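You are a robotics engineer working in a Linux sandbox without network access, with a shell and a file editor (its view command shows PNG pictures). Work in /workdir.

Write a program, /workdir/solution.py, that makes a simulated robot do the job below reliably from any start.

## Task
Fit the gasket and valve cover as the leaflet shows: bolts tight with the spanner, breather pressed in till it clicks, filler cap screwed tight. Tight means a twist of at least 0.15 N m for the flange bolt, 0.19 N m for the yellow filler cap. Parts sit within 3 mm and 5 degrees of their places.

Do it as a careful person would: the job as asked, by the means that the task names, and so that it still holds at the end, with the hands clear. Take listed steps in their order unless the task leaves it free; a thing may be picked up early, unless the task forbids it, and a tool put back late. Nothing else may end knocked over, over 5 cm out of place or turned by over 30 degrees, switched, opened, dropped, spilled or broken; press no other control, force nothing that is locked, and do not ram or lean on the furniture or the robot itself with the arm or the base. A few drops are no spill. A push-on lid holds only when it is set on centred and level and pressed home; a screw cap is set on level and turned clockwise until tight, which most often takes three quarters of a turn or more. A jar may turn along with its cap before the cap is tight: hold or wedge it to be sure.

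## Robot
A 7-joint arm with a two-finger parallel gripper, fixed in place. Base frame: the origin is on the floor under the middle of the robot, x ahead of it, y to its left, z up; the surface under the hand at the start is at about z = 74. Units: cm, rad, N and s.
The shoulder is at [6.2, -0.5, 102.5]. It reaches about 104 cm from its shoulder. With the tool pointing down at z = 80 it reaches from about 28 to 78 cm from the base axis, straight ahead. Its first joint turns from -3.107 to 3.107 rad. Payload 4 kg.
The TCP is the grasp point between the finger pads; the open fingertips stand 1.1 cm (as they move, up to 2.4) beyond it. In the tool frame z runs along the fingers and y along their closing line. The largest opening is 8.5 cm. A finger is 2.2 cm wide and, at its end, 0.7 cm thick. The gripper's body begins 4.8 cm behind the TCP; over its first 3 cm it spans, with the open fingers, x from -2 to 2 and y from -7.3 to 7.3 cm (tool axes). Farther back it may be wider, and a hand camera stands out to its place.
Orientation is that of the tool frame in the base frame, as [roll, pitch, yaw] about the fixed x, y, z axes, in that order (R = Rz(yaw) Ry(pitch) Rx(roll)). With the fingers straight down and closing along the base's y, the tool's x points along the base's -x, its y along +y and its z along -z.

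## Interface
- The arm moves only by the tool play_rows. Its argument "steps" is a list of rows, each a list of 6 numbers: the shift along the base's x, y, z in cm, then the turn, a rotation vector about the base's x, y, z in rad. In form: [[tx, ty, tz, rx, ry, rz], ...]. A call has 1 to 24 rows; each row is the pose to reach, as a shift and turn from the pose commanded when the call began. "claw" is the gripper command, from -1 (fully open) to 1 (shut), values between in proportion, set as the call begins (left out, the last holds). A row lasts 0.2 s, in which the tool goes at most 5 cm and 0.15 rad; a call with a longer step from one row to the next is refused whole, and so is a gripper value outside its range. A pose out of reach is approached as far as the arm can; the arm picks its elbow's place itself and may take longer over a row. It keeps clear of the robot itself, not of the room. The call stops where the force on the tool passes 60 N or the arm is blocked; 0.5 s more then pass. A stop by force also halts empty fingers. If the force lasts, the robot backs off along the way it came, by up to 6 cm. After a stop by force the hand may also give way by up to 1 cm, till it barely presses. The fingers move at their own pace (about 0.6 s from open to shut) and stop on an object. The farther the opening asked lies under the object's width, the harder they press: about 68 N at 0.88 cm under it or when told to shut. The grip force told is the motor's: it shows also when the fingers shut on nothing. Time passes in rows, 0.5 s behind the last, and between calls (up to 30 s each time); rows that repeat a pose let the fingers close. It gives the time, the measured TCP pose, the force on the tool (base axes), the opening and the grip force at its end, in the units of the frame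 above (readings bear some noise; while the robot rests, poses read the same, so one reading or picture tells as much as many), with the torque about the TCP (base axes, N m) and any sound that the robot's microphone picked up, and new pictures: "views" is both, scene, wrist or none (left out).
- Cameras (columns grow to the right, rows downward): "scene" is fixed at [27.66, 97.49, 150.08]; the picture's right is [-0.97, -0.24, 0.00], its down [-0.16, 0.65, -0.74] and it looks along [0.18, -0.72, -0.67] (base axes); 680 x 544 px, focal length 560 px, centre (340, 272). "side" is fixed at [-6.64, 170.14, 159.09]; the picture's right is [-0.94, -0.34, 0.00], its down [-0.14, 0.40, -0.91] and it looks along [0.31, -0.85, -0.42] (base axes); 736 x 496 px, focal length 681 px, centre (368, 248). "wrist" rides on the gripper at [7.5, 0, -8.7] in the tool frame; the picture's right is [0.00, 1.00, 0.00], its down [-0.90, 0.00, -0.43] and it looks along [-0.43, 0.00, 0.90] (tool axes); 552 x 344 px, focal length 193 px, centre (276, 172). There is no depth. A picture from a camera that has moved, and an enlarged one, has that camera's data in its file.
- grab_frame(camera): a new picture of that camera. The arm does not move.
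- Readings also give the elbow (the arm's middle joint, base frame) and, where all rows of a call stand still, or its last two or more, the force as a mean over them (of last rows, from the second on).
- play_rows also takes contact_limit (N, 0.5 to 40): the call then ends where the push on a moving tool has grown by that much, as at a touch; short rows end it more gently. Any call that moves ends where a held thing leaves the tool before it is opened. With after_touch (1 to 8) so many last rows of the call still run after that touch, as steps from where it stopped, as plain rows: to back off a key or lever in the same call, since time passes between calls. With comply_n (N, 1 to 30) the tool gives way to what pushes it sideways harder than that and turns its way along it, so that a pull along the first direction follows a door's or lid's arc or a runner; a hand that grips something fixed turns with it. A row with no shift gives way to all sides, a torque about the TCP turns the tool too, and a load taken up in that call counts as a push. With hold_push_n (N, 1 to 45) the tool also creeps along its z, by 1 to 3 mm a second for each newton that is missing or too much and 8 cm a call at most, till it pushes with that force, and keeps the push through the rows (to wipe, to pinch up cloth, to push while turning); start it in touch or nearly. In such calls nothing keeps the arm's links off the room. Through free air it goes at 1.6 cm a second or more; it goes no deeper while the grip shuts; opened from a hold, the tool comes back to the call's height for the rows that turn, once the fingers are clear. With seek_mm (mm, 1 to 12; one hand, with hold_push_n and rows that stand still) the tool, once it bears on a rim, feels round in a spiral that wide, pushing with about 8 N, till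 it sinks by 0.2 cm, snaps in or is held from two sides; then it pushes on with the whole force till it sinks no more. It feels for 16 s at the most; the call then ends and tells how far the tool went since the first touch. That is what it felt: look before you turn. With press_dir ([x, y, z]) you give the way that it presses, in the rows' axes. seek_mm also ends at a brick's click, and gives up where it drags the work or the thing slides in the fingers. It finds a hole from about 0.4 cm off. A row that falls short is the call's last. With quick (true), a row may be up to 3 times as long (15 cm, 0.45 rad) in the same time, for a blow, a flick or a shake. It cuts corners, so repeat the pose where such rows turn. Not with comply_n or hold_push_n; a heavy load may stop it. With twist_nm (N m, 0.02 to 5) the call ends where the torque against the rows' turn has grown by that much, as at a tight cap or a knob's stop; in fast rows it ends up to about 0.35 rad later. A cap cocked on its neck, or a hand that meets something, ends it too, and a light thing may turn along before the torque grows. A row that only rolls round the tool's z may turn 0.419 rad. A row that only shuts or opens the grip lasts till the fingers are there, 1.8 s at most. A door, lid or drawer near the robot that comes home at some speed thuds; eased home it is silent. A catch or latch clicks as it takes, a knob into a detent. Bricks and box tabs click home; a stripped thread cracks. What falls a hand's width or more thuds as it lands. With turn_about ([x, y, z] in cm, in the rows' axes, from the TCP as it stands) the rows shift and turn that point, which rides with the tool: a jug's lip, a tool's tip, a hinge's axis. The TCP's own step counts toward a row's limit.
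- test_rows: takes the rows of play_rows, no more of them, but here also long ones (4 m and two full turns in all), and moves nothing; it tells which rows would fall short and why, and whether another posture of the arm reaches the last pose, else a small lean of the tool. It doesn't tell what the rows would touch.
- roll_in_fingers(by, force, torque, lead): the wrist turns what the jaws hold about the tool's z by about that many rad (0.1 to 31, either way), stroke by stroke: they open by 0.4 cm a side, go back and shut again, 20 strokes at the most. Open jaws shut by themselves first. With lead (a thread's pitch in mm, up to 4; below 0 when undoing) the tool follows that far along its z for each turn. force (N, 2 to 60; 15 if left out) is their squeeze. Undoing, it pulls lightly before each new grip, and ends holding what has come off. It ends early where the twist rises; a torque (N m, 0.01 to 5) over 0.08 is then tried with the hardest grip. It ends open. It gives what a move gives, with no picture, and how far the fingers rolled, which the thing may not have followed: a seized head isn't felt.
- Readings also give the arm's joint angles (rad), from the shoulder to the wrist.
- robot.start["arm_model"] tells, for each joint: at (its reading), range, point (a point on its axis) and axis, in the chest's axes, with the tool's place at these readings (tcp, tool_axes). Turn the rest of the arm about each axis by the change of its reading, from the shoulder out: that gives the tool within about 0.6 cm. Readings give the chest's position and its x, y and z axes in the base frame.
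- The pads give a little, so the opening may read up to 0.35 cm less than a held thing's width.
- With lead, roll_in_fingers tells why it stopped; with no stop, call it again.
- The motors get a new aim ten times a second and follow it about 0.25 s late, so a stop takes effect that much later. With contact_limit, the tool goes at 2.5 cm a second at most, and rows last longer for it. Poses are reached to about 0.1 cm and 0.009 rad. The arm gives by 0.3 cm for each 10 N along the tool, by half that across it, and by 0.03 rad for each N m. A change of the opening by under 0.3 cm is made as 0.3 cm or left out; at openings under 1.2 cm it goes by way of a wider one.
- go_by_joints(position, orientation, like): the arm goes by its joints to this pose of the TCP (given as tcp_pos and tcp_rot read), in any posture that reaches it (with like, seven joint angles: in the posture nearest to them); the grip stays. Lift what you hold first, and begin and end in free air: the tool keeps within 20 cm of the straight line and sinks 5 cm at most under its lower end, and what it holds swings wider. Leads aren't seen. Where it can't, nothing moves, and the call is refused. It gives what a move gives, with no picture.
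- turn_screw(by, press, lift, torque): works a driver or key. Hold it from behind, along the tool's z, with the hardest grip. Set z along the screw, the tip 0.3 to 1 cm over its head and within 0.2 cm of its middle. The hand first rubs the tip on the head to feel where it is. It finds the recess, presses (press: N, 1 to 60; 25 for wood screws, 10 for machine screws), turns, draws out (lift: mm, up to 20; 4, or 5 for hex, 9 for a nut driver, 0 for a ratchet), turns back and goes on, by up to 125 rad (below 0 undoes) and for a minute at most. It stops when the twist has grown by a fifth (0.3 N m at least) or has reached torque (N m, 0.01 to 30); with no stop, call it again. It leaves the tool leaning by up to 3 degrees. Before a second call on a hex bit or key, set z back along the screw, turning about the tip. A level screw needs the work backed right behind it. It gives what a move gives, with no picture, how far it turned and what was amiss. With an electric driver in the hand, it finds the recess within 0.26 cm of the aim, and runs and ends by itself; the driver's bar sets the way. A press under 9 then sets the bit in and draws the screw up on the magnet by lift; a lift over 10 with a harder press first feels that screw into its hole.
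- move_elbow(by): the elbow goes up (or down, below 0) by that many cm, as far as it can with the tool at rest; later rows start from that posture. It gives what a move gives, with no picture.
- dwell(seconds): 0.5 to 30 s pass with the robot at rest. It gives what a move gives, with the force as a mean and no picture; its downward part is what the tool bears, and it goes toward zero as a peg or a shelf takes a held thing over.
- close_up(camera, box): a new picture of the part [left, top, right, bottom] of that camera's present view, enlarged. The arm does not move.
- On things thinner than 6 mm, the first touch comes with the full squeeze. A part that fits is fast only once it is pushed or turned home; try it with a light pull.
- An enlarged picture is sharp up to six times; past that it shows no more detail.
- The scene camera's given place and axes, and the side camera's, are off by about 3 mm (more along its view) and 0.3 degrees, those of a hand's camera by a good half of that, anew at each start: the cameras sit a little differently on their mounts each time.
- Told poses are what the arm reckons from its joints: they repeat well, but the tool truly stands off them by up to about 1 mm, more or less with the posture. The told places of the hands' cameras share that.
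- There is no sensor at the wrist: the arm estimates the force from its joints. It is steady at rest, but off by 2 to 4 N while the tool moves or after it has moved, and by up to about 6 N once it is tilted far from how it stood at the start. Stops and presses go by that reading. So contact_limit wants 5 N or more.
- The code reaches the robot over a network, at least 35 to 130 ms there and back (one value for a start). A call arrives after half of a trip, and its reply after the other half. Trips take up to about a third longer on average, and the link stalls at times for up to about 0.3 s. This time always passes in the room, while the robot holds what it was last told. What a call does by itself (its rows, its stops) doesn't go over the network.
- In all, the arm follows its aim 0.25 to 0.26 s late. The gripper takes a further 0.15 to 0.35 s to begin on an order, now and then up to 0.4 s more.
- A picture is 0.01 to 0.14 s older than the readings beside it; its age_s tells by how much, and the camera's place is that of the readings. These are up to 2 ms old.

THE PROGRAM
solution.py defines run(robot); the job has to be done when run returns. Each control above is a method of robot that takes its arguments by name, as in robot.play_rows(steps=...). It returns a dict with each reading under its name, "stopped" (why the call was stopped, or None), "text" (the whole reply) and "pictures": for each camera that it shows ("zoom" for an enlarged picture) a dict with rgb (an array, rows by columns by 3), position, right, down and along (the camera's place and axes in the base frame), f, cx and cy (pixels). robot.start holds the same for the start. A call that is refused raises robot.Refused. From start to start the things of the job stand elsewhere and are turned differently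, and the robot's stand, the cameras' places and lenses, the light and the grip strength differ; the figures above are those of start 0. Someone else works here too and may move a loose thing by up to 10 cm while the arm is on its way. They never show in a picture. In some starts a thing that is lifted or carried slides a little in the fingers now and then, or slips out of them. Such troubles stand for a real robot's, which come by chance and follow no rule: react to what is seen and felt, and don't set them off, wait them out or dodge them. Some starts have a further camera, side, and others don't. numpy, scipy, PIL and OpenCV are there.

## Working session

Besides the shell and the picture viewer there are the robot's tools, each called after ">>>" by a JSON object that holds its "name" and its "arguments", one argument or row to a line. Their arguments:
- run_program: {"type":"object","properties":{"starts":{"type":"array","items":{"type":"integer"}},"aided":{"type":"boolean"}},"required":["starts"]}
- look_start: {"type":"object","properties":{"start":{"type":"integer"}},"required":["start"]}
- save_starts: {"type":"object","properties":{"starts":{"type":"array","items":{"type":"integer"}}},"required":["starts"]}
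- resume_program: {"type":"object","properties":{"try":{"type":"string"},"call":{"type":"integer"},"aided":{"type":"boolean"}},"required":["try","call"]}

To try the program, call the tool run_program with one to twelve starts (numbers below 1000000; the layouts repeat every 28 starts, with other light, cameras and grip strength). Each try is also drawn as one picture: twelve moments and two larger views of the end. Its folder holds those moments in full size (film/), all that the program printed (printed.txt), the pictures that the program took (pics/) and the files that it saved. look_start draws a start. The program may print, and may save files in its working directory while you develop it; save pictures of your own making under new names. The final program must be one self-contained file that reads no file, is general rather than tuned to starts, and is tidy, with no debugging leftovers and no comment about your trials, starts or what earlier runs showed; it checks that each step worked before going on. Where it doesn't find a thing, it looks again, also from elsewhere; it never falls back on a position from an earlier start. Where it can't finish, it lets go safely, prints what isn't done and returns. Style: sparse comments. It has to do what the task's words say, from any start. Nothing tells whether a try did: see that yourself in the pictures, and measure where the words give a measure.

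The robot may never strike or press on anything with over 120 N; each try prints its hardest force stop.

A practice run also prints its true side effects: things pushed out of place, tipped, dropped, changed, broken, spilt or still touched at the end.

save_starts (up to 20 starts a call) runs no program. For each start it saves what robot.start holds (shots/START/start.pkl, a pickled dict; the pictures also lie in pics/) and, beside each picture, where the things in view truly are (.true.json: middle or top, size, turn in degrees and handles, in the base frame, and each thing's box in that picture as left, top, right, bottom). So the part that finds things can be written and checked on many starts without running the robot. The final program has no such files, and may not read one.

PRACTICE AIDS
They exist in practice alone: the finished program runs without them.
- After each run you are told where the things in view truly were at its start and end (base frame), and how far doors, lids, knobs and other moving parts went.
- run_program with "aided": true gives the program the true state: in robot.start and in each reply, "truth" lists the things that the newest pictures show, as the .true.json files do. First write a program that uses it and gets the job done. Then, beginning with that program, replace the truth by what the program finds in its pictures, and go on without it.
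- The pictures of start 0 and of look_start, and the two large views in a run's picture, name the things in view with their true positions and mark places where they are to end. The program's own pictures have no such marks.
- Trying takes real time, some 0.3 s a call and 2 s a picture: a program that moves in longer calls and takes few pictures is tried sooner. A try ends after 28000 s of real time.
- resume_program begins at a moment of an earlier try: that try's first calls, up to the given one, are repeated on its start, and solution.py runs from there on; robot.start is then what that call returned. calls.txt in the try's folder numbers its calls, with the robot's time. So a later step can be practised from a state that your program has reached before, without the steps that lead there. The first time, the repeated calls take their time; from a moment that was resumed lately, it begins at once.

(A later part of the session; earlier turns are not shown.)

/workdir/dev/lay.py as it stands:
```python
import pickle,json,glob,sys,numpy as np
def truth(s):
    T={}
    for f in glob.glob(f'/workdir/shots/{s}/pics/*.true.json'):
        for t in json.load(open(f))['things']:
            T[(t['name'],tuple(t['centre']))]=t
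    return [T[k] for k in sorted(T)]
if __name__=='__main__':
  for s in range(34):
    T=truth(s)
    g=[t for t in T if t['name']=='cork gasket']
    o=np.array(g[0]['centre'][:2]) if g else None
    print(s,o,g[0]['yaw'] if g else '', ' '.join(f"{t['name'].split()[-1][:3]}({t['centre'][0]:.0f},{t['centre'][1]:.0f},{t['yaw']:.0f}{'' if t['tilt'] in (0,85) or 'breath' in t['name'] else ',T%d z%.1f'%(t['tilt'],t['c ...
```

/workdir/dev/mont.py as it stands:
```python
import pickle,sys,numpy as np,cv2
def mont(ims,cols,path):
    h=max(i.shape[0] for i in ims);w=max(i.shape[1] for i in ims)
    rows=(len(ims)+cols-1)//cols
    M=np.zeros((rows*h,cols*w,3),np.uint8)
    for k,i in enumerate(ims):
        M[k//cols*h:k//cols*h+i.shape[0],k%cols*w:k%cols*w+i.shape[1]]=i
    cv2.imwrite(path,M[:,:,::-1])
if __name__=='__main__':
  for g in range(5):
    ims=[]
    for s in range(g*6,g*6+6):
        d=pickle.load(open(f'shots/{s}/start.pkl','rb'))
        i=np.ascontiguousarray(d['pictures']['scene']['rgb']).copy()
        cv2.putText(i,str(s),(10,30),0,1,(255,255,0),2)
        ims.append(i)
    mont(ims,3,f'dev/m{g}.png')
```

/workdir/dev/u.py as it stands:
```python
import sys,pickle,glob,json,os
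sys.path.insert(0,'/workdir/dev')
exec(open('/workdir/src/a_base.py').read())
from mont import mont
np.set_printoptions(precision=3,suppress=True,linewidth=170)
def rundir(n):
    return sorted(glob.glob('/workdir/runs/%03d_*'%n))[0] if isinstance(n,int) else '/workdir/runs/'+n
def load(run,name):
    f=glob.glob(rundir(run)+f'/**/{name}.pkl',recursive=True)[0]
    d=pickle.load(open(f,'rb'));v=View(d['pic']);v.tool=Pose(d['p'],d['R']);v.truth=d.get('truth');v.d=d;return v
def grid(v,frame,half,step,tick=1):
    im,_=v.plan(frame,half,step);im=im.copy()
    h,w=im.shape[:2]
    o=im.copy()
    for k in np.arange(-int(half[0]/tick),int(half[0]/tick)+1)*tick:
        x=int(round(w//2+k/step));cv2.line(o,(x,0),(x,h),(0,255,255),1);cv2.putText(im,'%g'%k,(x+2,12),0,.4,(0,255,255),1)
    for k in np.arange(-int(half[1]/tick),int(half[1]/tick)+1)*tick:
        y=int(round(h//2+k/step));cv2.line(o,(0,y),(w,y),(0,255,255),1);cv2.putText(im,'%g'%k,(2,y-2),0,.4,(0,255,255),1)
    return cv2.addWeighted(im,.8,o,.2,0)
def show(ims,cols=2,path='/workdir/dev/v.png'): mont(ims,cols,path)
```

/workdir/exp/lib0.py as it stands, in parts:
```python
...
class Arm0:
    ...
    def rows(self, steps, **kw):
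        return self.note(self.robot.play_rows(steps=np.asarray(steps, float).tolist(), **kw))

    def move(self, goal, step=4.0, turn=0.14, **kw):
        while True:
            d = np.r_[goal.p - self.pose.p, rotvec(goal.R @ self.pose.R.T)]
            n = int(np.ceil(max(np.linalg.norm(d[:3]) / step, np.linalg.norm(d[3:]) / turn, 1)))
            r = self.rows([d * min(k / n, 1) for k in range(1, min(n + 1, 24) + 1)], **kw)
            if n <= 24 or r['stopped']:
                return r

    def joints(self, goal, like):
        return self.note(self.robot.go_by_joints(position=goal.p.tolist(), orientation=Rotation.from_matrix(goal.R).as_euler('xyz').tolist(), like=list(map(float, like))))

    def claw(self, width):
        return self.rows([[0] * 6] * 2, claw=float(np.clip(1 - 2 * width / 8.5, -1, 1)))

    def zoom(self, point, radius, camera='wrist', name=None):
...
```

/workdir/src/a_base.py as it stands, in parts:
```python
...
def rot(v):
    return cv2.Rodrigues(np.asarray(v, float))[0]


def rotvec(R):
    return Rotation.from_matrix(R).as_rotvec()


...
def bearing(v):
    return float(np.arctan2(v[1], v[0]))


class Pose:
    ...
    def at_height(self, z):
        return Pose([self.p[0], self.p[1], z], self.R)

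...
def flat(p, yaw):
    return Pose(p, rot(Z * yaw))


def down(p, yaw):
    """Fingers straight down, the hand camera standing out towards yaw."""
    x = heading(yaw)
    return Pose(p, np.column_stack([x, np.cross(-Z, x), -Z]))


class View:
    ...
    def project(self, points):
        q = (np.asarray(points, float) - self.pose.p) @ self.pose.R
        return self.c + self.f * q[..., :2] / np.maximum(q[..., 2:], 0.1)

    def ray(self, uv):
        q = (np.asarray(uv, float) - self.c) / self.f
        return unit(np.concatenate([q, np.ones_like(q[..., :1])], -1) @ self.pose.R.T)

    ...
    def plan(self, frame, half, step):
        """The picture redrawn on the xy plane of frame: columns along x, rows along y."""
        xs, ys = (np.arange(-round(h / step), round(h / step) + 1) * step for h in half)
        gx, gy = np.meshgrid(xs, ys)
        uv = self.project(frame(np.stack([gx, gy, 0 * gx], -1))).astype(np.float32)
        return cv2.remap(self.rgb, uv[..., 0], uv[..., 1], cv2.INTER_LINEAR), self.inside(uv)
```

View /workdir/dev/v.png

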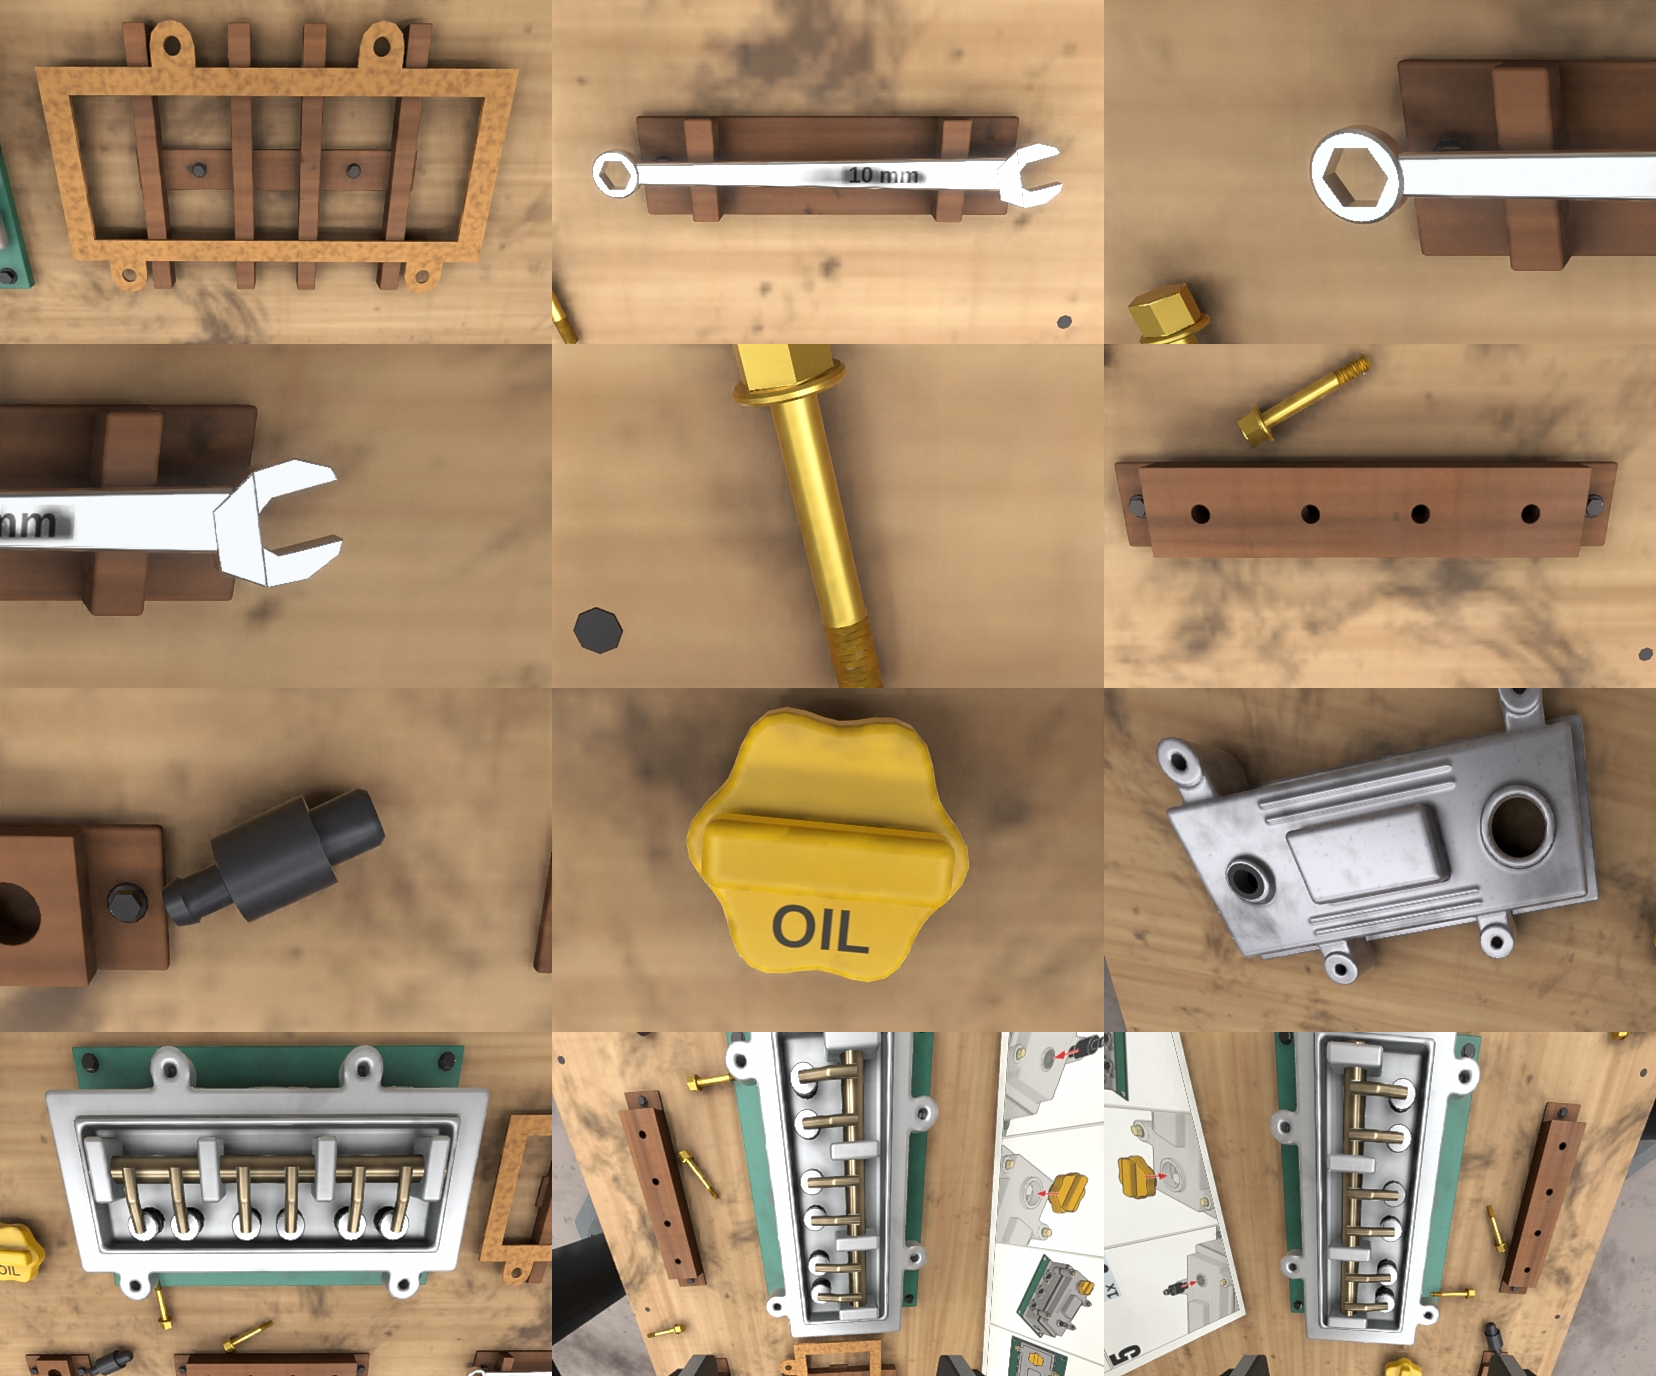

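View /workdir/dev/v2.png

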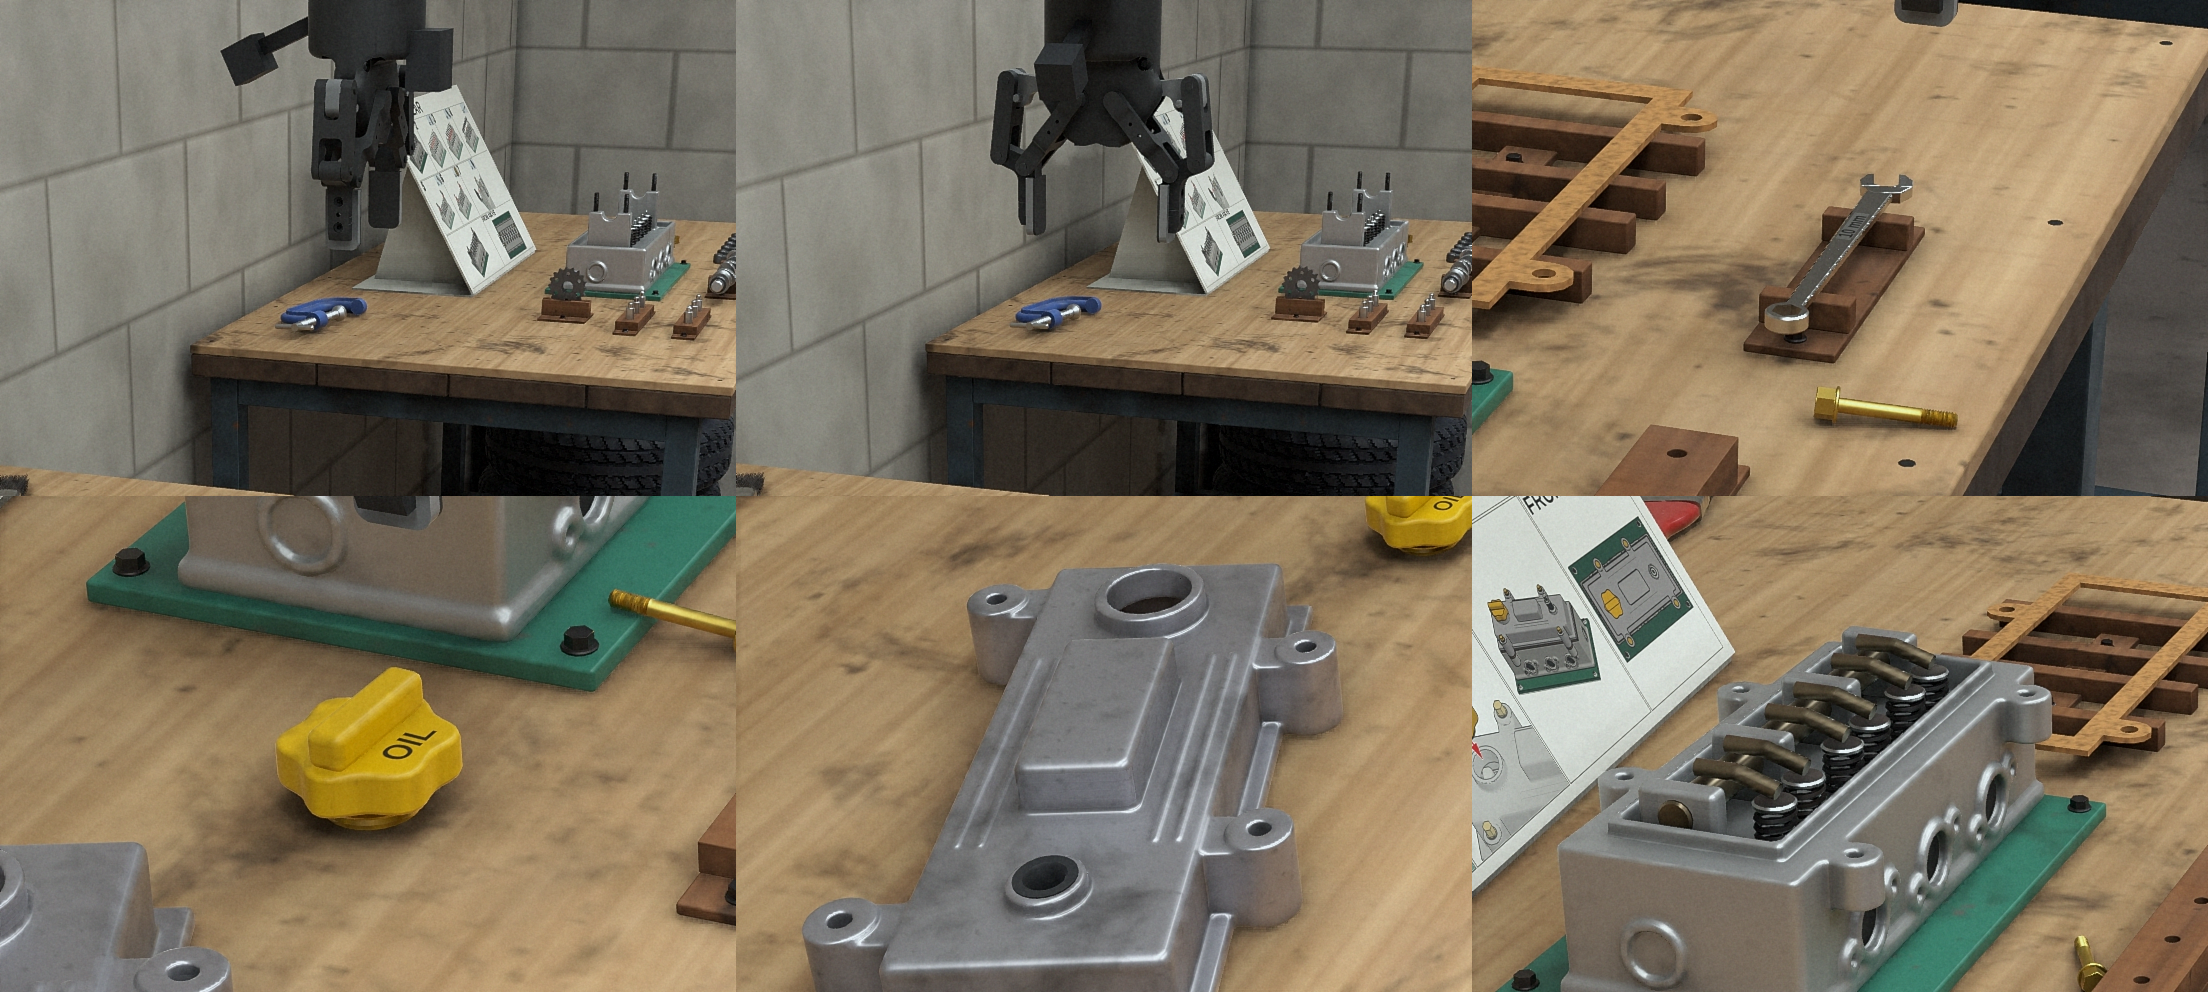

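```bash
cd /workdir && cat >> dev/u.py <<'E'
def tri(obs):
    A=np.zeros((3,3));b=np.zeros(3)
    for v,uv in obs:
        d=v.ray(np.array(uv,float));M=np.eye(3)-np.outer(d,d);A+=M;b+=M@v.pose.p
    P=np.linalg.solve(A,b)
    return P,[np.round(v.project(P)-uv,1) for v,uv in obs]
E
python3 -c "
exec(open('dev/u.py').read())
h0,h1,h2,hs=[load(4,n) for n in ('head0','head1','head2','head_side')]
print(tri([(h0,(170,37)),(h1,(925-552,80)),(h2,(1295-1104,235)),(hs,(1621-1472,777-496))]))
print(tri([(h0,(363,37)),(h1,(915-552,226)),(h2,(1283-1104,95)),(hs,(1739-1472,691-496))]))
print(tri([(h0,(135,254)),(h1,(741-552,28)),(h2,(1428-1104,283)),(hs,(1856-1472,853-496))]))
print(tri([(h0,(404,254)),(h1,(777-552,275)),(h2,(1465-1104,44)),(hs,(2028-1472,694-496))]))
F=lambda p,a=0: Pose(p,rot(Z*a)@np.array([[0,1,0],[1,0,0],[0,0,-1.]]))
show([grid(load(4,'gasket0'),F([61,-10.5,75.7]),(14,8.5),.025),grid(h0,F([61,19.5,82]),(14,8.5),.025)],1)
"
```

```text
(array([68.435, 25.536, 81.727]), [array([-0.6, -0.5]), array([-2.2, -0.5]), array([-2.4, -0.4]), array([2. , 0.2])])
(array([68.442, 14.538, 81.768]), [array([ 0.5, -2.3]), array([ 0.4, -1.3]), array([ 1.6, -0.8]), array([ 0.8, -0.9])])
(array([55.617, 29.483, 81.784]), [array([ 0.3, -0.4]), array([-1. , -0.5]), array([ 0.7, -0.5]), array([-2.5, -0.1])])
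(array([55.536, 10.576, 81.821]), [array([ 0.2, -1.1]), array([-0.7, -0.6]), array([ 1., -1.]), array([-0.8, -0.3])])
```

View /workdir/dev/v.png

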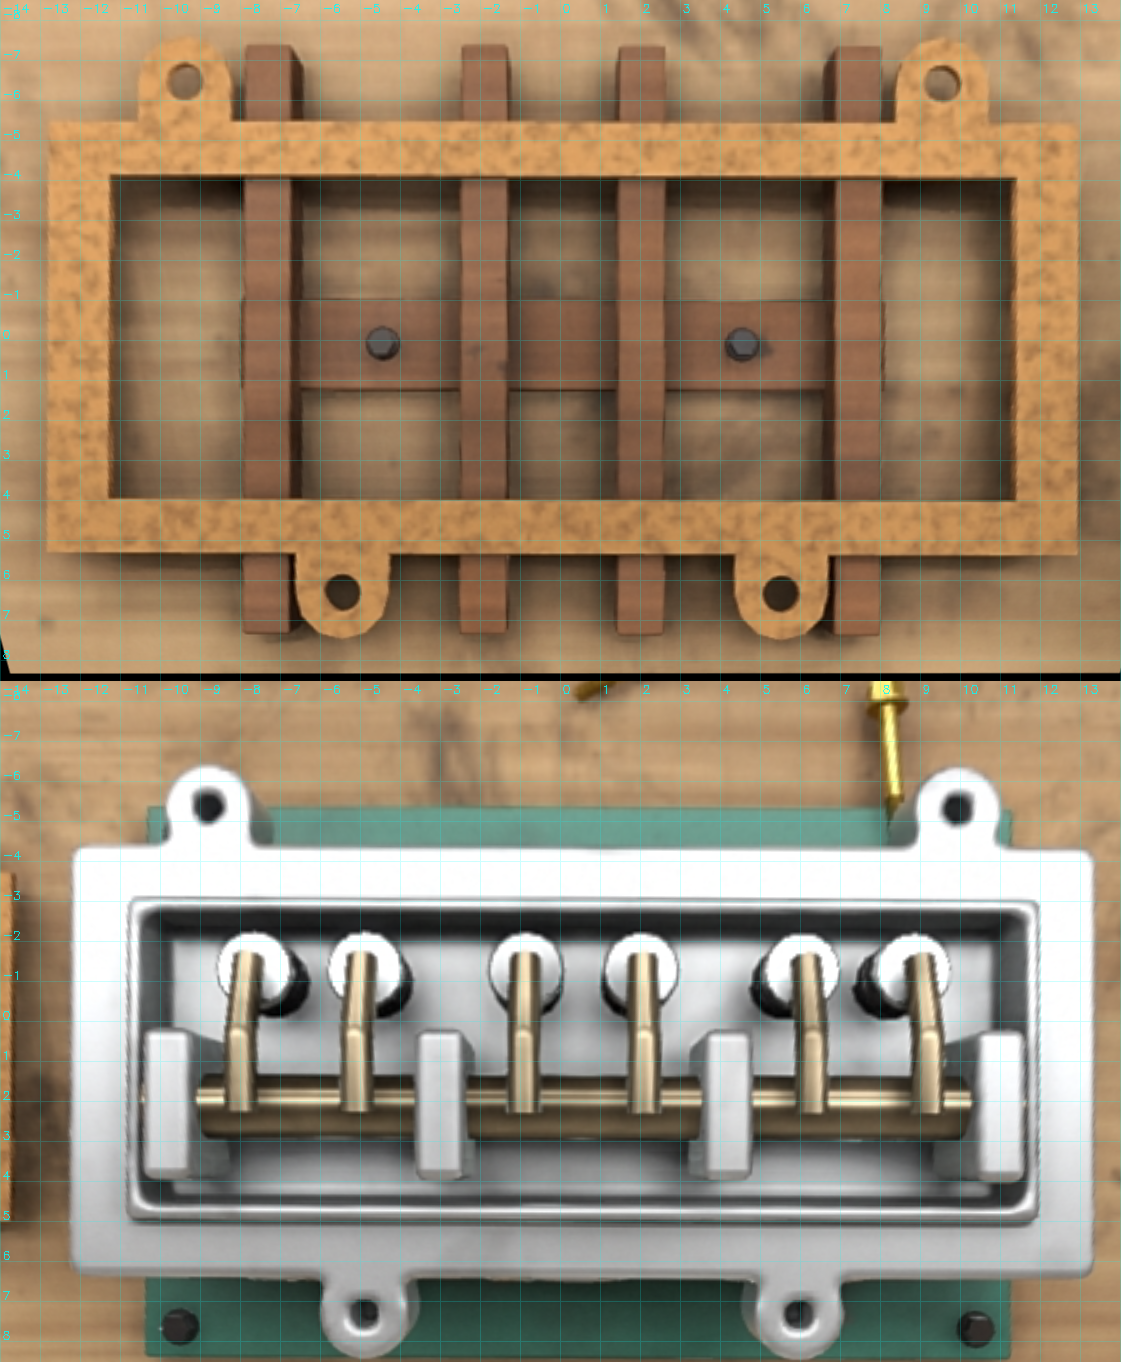

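```bash
cd /workdir && cat > exp/e2.py <<'E'

def run(robot):
    a = Arm0(robot)
    a.joints(down([50, 10, 100], 0), [0, 0.3, 0, 1.5, 0, 1.3, 0]); a.show('home')
    def err(g): return np.round(np.r_[(a.pose.p - g.p) * 10, rotvec(a.pose.R @ g.R.T) * 1000], 1)
    g = down([55, 15, 95], 0)
    a.move(g); print(err(g))
    for k in range(3):
        a.rows([[0] * 6]); print('zero', err(g))
    for k in range(5):
        a.move(g); print('corr', err(g), a.last['ft_force'], a.last['torque'])
    for s in [.02] * 6 + [-.02] * 10:
        a.rows([[s, 0, 0, 0, 0, 0]]); print('x', s, err(g), a.last['ft_force'], a.last['torque'])
    for s in [.02] * 6 + [-.02] * 10:
        a.rows([[0, s, 0, 0, 0, 0]]); print('y', s, err(g), a.last['ft_force'], a.last['torque'])
    for s in [.004] * 4 + [-.004] * 6:
        a.rows([[0, 0, 0, 0, 0, s]]); print('rz', s, err(g), a.last['ft_force'], a.last['torque'])
    for w in (6, 4, 3, 2, 1.5, 1.0, 0.5, 0):
        a.claw(w); print(w, a.last['opening'], a.last['finger_force'], a.last['clock'])
    s = a.full['side'].pose.p
    p = np.array([35, 45, 115.])
    b = bearing(s - p)
    a.move(down(p, b - np.pi / 2)); a.show()
    a.zoom(a.pose([0, 0, -14]), 19, 'side', 'h0')
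    a.move(down(p, b)); a.show()
    a.zoom(a.pose([0, 0, -14]), 19, 'side', 'h1')
    a.zoom(a.pose([0, 0, -3]), 6, 'side', 'f0')
    a.zoom(a.pose([0, 0, 0]), 60, 'wrist', 'w0')
    a.claw(2)
    a.zoom(a.pose([0, 0, -3]), 6, 'side', 'f2')
    a.zoom(a.pose([0, 0, 1.5]), 1, 'wrist', 'w2')
    a.claw(4.5)
    a.zoom(a.pose([0, 0, -3]), 6, 'side', 'f4')
E
cat src/a_base.py exp/lib0.py exp/e2.py > solution.py
```

```text
(no output)
```

>>> {"name": "run_program", "arguments": {
  "starts": [1],
  "aided": true
}}

```text
start 1: the program ran to its end; ended at 72 s after 71 calls; force stops 0; side effects: none; picture: runs/005_start1/film.png
truly, at the start (base frame, cm): cork gasket middle [61.0, -10.5, 75.5], turned -90.0 degrees; small valve cover middle [58.2, 62.7, 76.7], turned 112.0 degrees; flange bolt middle [40.2, 59.4, 74.5], turned -169.0 degrees; flange bolt middle [48.3, 22.1, 74.5], turned -128.0 degrees; flange bolt middle [39.6, 4.6, 74.5], turned -102.0 degrees; flange bolt middle [51.8, 29.9, 74.9], turned -179.0 degrees; breather valve middle [45.5, 35.6, 74.9], turned -65.0 degrees; yellow filler cap middle [56.5, 41.7, 75.7], turned -95.0 degrees; combination spanner middle [44.5, -7.0, 75.8], turned -90.0 degrees
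truly, at the end (base frame, cm): cork gasket middle [61.0, -10.5, 75.5], turned -90.0 degrees; small valve cover middle [58.2, 62.7, 76.7], turned 112.0 degrees; flange bolt middle [40.2, 59.4, 74.5], turned -169.0 degrees; flange bolt middle [48.3, 22.1, 74.5], turned -128.0 degrees; flange bolt middle [39.6, 4.6, 74.5], turned -102.0 degrees; flange bolt middle [51.8, 29.9, 74.9], turned -179.0 degrees; breather valve middle [45.5, 35.6, 74.9], turned -65.0 degrees; yellow filler cap middle [56.5, 41.7, 75.7], turned -95.0 degrees
9 -0.8 -0.5 -4.6  0.  -2. ] [0.6, 1.1, 0.9] [-0.08, 0.29, 0.1]
y 0.02 [-0.9 -0.8 -0.5 -4.6  0.  -2. ] [0.6, 1.2, 0.8] [-0.09, 0.29, 0.09]
y 0.02 [-0.6  0.1 -0.7 -4.6  0.  -2. ] [1.3, 0.7, 1.2] [-0.1, 0.43, 0.16]
y 0.02 [-0.5  0.1 -0.6 -4.6  0.  -2. ] [1.4, 0.7, 1.2] [-0.09, 0.44, 0.18]
y 0.02 [-1.3  1.  -0.4 -4.6  0.  -2. ] [0.7, -0.1, 1.1] [0.01, 0.36, 0.05]
y 0.02 [-1.3  0.9 -0.4 -4.6  0.  -2. ] [0.7, -0.1, 1.1] [0.02, 0.33, 0.02]
y 0.02 [-1.3  0.9 -0.5 -4.6  0.  -2. ] [0.7, 0.0, 1.1] [0.0, 0.35, 0.04]
y -0.02 [-1.3  0.9 -0.4 -4.6  0.  -2. ] [0.7, -0.1, 1.1] [0.02, 0.35, 0.04]
y -0.02 [-1.3  0.9 -0.4 -4.6  0.  -2. ] [0.7, 0.0, 1.1] [0.0, 0.34, 0.05]
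y -0.02 [-1.3  0.9 -0.4 -4.6  0.  -2. ] [0.7, 0.0, 1.1] [0.02, 0.35, 0.03]
y -0.02 [-1.3  0.9 -0.4 -4.6  0.  -2. ] [0.7, 0.0, 1.1] [0.02, 0.35, 0.04]
y -0.02 [-0.4 -0.1 -0.5 -4.6  0.  -2. ] [-0.2, 0.2, 0.8] [0.03, 0.22, 0.18]
y -0.02 [-0.4  0.  -0.5 -4.6  0.  -2. ] [-0.3, 0.2, 0.8] [0.04, 0.2, 0.17]
y -0.02 [-0.9 -0.8 -0.4 -4.6  0.  -2. ] [0.7, 1.0, 0.8] [-0.11, 0.28, 0.09]
y -0.02 [-1.  -0.7 -0.6 -4.6  0.  -2. ] [0.7, 1.0, 0.8] [-0.09, 0.28, 0.1]
y -0.02 [-0.9 -0.7 -0.5 -4.6  0.  -2. ] [0.7, 1.0, 0.8] [-0.11, 0.27, 0.09]
y -0.02 [-1.  -0.7 -0.5 -4.6  0.  -2. ] [0.7, 1.0, 0.8] [-0.09, 0.28, 0.09]
rz 0.004 [-0.9 -0.7 -0.5 -4.6  0.  -2. ] [0.7, 1.0, 0.8] [-0.1, 0.28, 0.11]
rz 0.004 [-0.9 -0.8 -0.5 -5.6 -0.   7. ] [0.7, 1.3, 0.6] [-0.09, 0.24, 0.05]
rz 0.004 [-0.9 -0.7 -0.5 -5.6 -0.   7. ] [0.7, 1.3, 0.7] [-0.1, 0.25, 0.05]
rz 0.004 [-0.9 -0.8 -0.5 -5.6 -0.  16. ] [1.4, 0.8, -0.1] [-0.05, 0.46, 0.04]
rz -0.004 [-1.  -0.7 -0.5 -5.6 -0.  16. ] [1.3, 0.9, -0.1] [-0.05, 0.45, 0.07]
rz -0.004 [-1.  -0.7 -0.5 -5.6 -0.   7. ] [1.4, 0.6, 0.3] [0.02, 0.5, 0.12]
rz -0.004 [-1.  -0.7 -0.5 -5.6 -0.   7. ] [1.4, 0.6, 0.3] [0.04, 0.5, 0.1]
rz -0.004 [-1.  -0.7 -0.5 -4.6  0.  -2. ] [1.1, 0.4, 0.6] [-0.01, 0.56, 0.16]
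rz -0.004 [-1.  -0.7 -0.5 -4.6  0.  -2. ] [1.1, 0.4, 0.6] [0.0, 0.55, 0.15]
rz -0.004 [ -1.   -0.6  -0.5  -5.6   0.  -10. ] [1.2, 0.5, 0.7] [0.01, 0.44, 0.16]
6 6.05 0.1 51.6
4 4.01 0.0 53.0
3 2.99 0.1 54.4
2 2.01 0.0 55.8
1.5 1.53 0.1 57.0
1.0 0.99 0.1 58.4
0.5 0.44 0.0 59.8
0 0.0 53.7 61.0
 64.2 [34.96, 44.96, 115.0] [-3.138, -0.002, 0.302] F [-0.3, -0.9, 1.7] T [0.11, 0.11, 0.12] o 0.0 54.6 q [0.953, 0.585, -0.11, 0.723, 0.061, 1.834, -0.726] None []
 67.5 [35.02, 45.01, 115.06] [-3.14, 0.003, 1.875] F [1.4, 0.3, -0.1] T [-0.05, 0.3, -0.01] o 0.0 53.5 q [0.852, 0.62, -0.401, 0.693, 0.239, 1.864, 0.759] None []
```

```bash
cd /workdir; head -28 runs/005_start1/printed.txt; python3 -c "
exec(open('dev/u.py').read())
def tf(v,o,ax): return v.tool*Pose(o,np.column_stack([ax,Z,np.cross(ax,Z)]))
h0,h1,f0,f2,f4=[load(5,n) for n in ('h0','h1','f0','f2','f4')]
show([grid(h0,tf(h0,[0,0,-14],X),(14,18),.05,2),grid(h1,tf(h1,[0,0,-14],Y),(14,18),.05,2),np.vstack([load(5,'w0').rgb,load(5,'w2').rgb])]+[grid(f,tf(f,[1.1,0,-2],Y),(5.6,5),.02) for f in (f0,f2,f4)],3)
"
```

```text
home 7.2 [49.98, 10.03, 99.97] [3.137, 0.0, 0.0] F [-0.1, -0.9, 0.3] T [0.06, 0.22, -0.18] o 8.53 0.2 q [0.253, 0.379, 0.04, 1.538, -0.01, 1.227, -0.213] None []
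[-0.2 -0.2  0.1  6.6  2.  -2. ]
zero [-0.3 -0.1  0.1  6.6  2.  -4. ]
zero [-0.3 -0.1  0.1  6.6  2.  -4. ]
zero [-0.3 -0.1  0.1  6.6  2.  -4. ]
corr [ 0.2  0.1  0.2 -4.6 -0.   7. ] [0.9, 0.4, 1.2] [-0.08, 0.31, -0.11]
corr [ 0.3 -0.1  0.3  1.6 -5.  -4. ] [-0.3, 0.3, 0.6] [0.13, 0.14, -0.14]
corr [ 0.3 -0.2 -0.6 -0.6  7.  -4. ] [0.4, 0.6, 1.6] [0.03, 0.19, -0.04]
corr [-0.2  0.4  0.5  1.6 -5.   7. ] [0.0, -0.5, 0.4] [0.06, 0.06, -0.03]
corr [-0.3  0.  -0.6 -4.6  0.  -2. ] [0.0, -0.9, 1.0] [0.18, 0.27, 0.03]
x 0.02 [ 0.4 -0.8 -0.4 -4.6  0.  -2. ] [0.0, 0.1, 0.8] [0.05, 0.22, 0.04]
x 0.02 [ 0.4 -0.8 -0.7 -4.6  0.  -2. ] [0.1, 0.1, 0.8] [0.03, 0.23, 0.03]
x 0.02 [ 0.4 -0.7 -0.6 -4.6  0.  -2. ] [0.0, 0.1, 0.9] [0.01, 0.21, 0.03]
x 0.02 [ 0.4 -0.7 -0.6 -4.6  0.  -2. ] [0.0, 0.1, 0.8] [0.05, 0.2, 0.02]
x 0.02 [ 0.4 -0.8 -0.6 -4.6  0.  -2. ] [0.0, 0.2, 0.9] [0.05, 0.24, 0.02]
x 0.02 [ 0.4 -0.8 -0.6 -4.6  0.  -2. ] [0.0, 0.1, 0.9] [0.03, 0.23, 0.03]
x -0.02 [ 0.4 -0.7 -0.6 -4.6  0.  -2. ] [0.1, 0.2, 0.9] [0.02, 0.23, 0.04]
x -0.02 [ 0.4 -0.8 -0.6 -4.6  0.  -2. ] [0.0, 0.2, 0.9] [0.02, 0.22, 0.03]
x -0.02 [ 0.4 -0.8 -0.6 -4.6  0.  -2. ] [0.1, 0.2, 0.9] [0.02, 0.23, 0.04]
x -0.02 [ 0.4 -0.7 -0.6 -4.6  0.  -2. ] [0.0, 0.2, 0.9] [0.02, 0.22, 0.05]
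x -0.02 [ 0.4 -0.8 -0.6 -4.6  0.  -2. ] [0.1, 0.2, 0.9] [0.01, 0.24, 0.02]
x -0.02 [ 0.4 -0.8 -0.6 -4.6  0.  -2. ] [0.0, 0.2, 0.9] [0.04, 0.22, 0.04]
x -0.02 [-0.4  0.3 -0.5 -4.6  0.  -2. ] [0.0, 0.3, 1.2] [0.01, 0.22, 0.08]
x -0.02 [-0.4  0.2 -0.4 -4.6  0.  -2. ] [0.0, 0.2, 1.2] [0.03, 0.22, 0.07]
x -0.02 [-0.4  0.2 -0.5 -4.6  0.  -2. ] [0.0, 0.2, 1.2] [0.04, 0.21, 0.07]
x -0.02 [-0.9 -0.8 -0.5 -4.6  0.  -2. ] [0.6, 1.1, 0.9] [-0.08, 0.29, 0.1]
y 0.02 [-0.9 -0.8 -0.5 -4.6  0.  -2. ] [0.6, 1.2, 0.8] [-0.09, 0.29, 0.09]
y 0.02 [-0.6  0.1 -0.7 -4.6  0.  -2. ] [1.3, 0.7, 1.2] [-0.1, 0.43, 0.16]
```

View /workdir/dev/v.png

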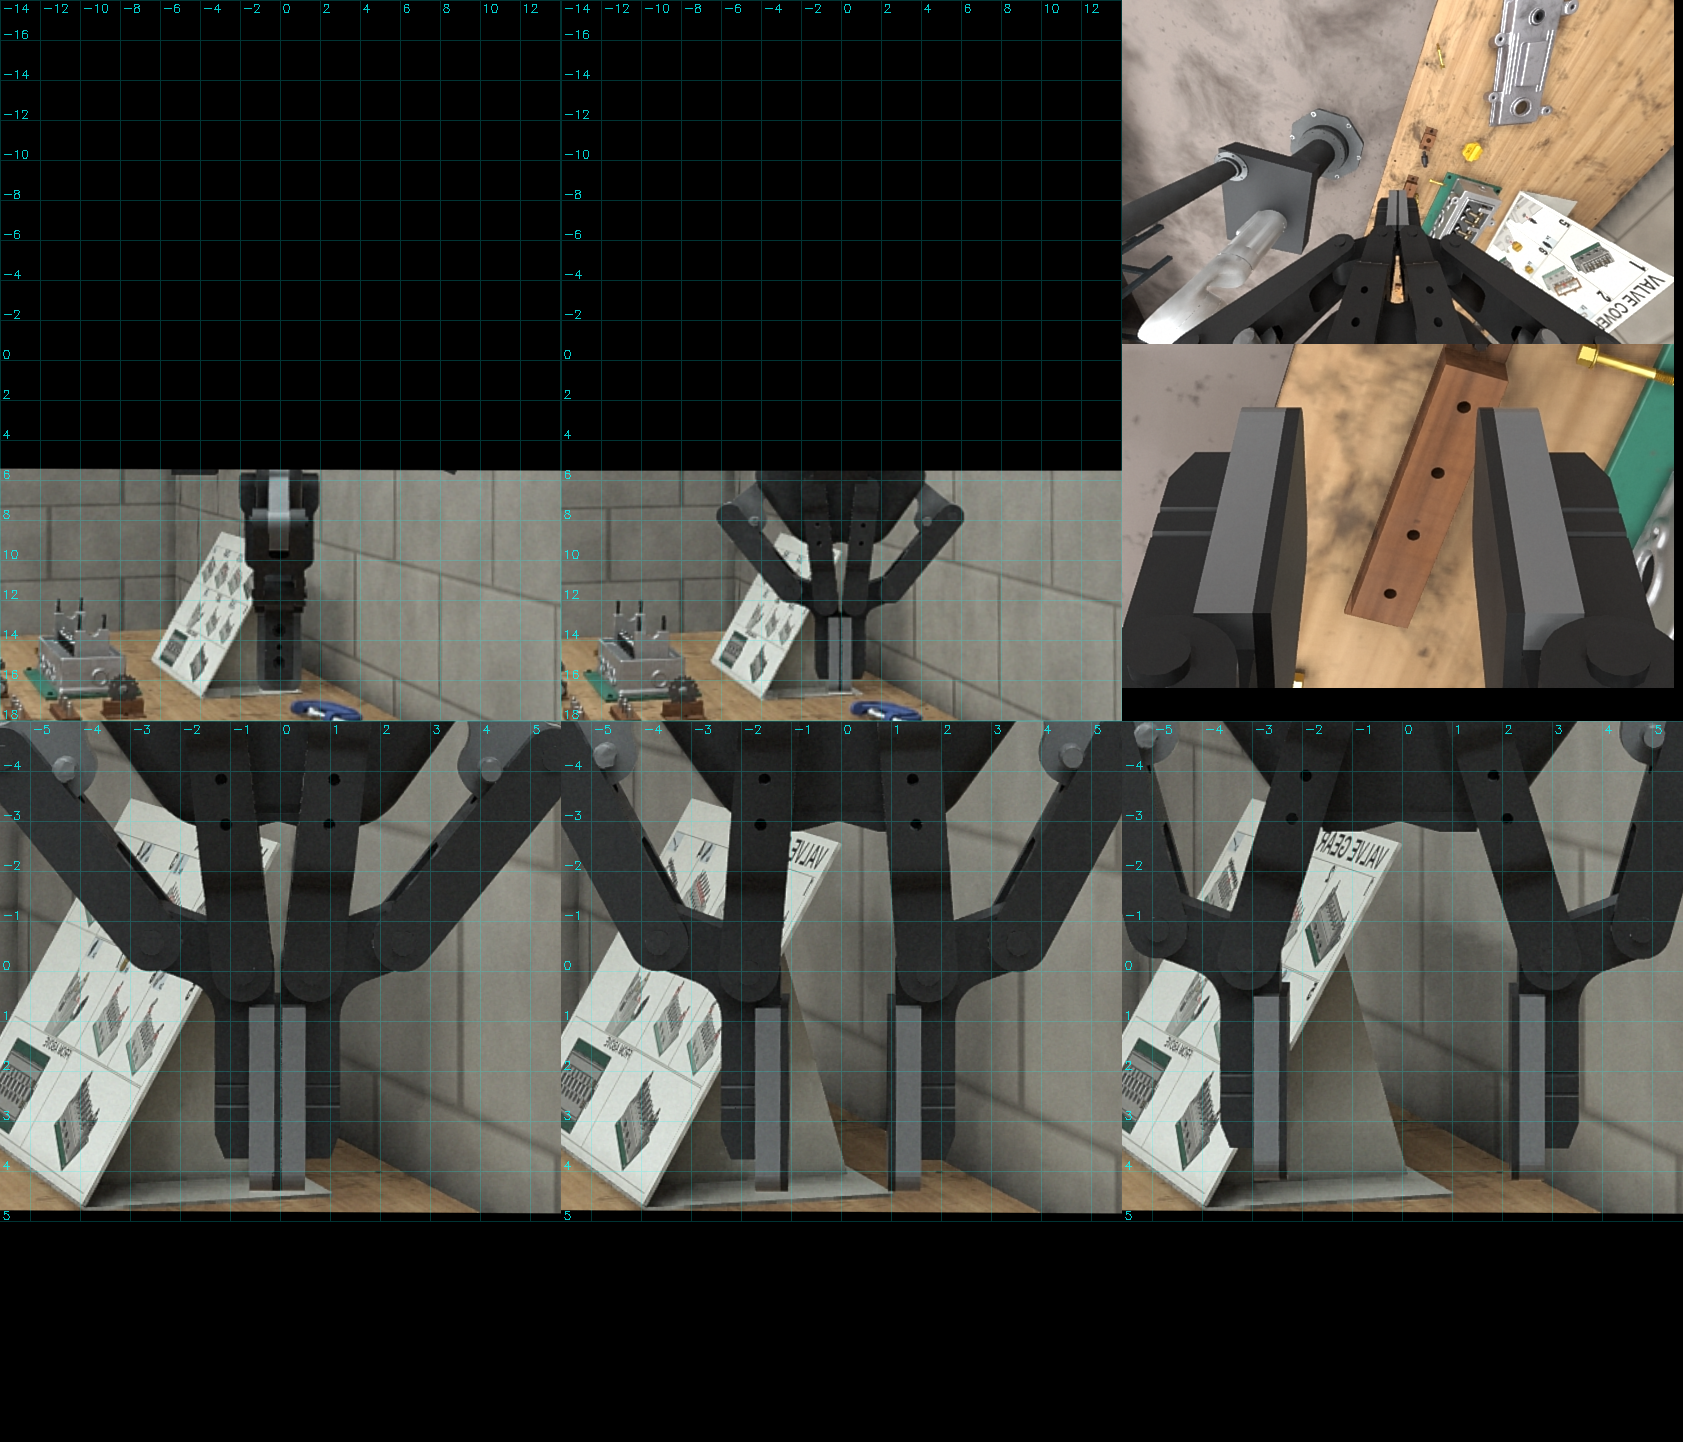

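```bash
cd /workdir && cat >> dev/u.py <<'E'
from lay import truth
def start(s): return pickle.load(open(f'/workdir/shots/{s}/start.pkl','rb'))
def true_head(s):
    g=[t for t in truth(s%28) if t['name']=='cork gasket'][0]
    yaw=np.radians(round((g['yaw']+90)/45)*45)
    c=np.array(g['centre']);
    if s%28==15: c=np.array([66,-10.5,0])
    return flat(flat([c[0],c[1],81.8],yaw)([1,30.5,0]),yaw)
TOP=lambda p,a=0: Pose(p,rot(Z*a)@np.array([[0,1,0],[1,0,0],[0,0,-1.]]))
E
python3 -c "
exec(open('dev/u.py').read())
out=[]
for z in (74.8,):
  acc=[]
  for s in range(28):
    H=true_head(s);v=View(start(s)['pictures']['scene'])
    im,ok=v.plan(TOP(H.at_height(z).p,H.yaw),(80,45),.1);im=im.astype(np.float32);im[~ok]=np.nan;acc.append(im)
  m=np.nan_to_num(np.nanmedian(acc,0)).astype(np.uint8)
  o=m.copy()
  for k in range(-80,81,5):
    cv2.line(o,(800+k*10,0),(800+k*10,901),(0,255,255),1);cv2.line(o,(0,450+k*10),(1601,450+k*10),(0,255,255),1)
    cv2.putText(m,str(k),(802+k*10,12),0,.4,(0,255,255));cv2.putText(m,str(k),(2,448+k*10),0,.4,(0,255,255))
  out.append(cv2.addWeighted(m,.85,o,.15,0))
show(out,1)
" 2>/dev/null
```

```text
(no output)
```

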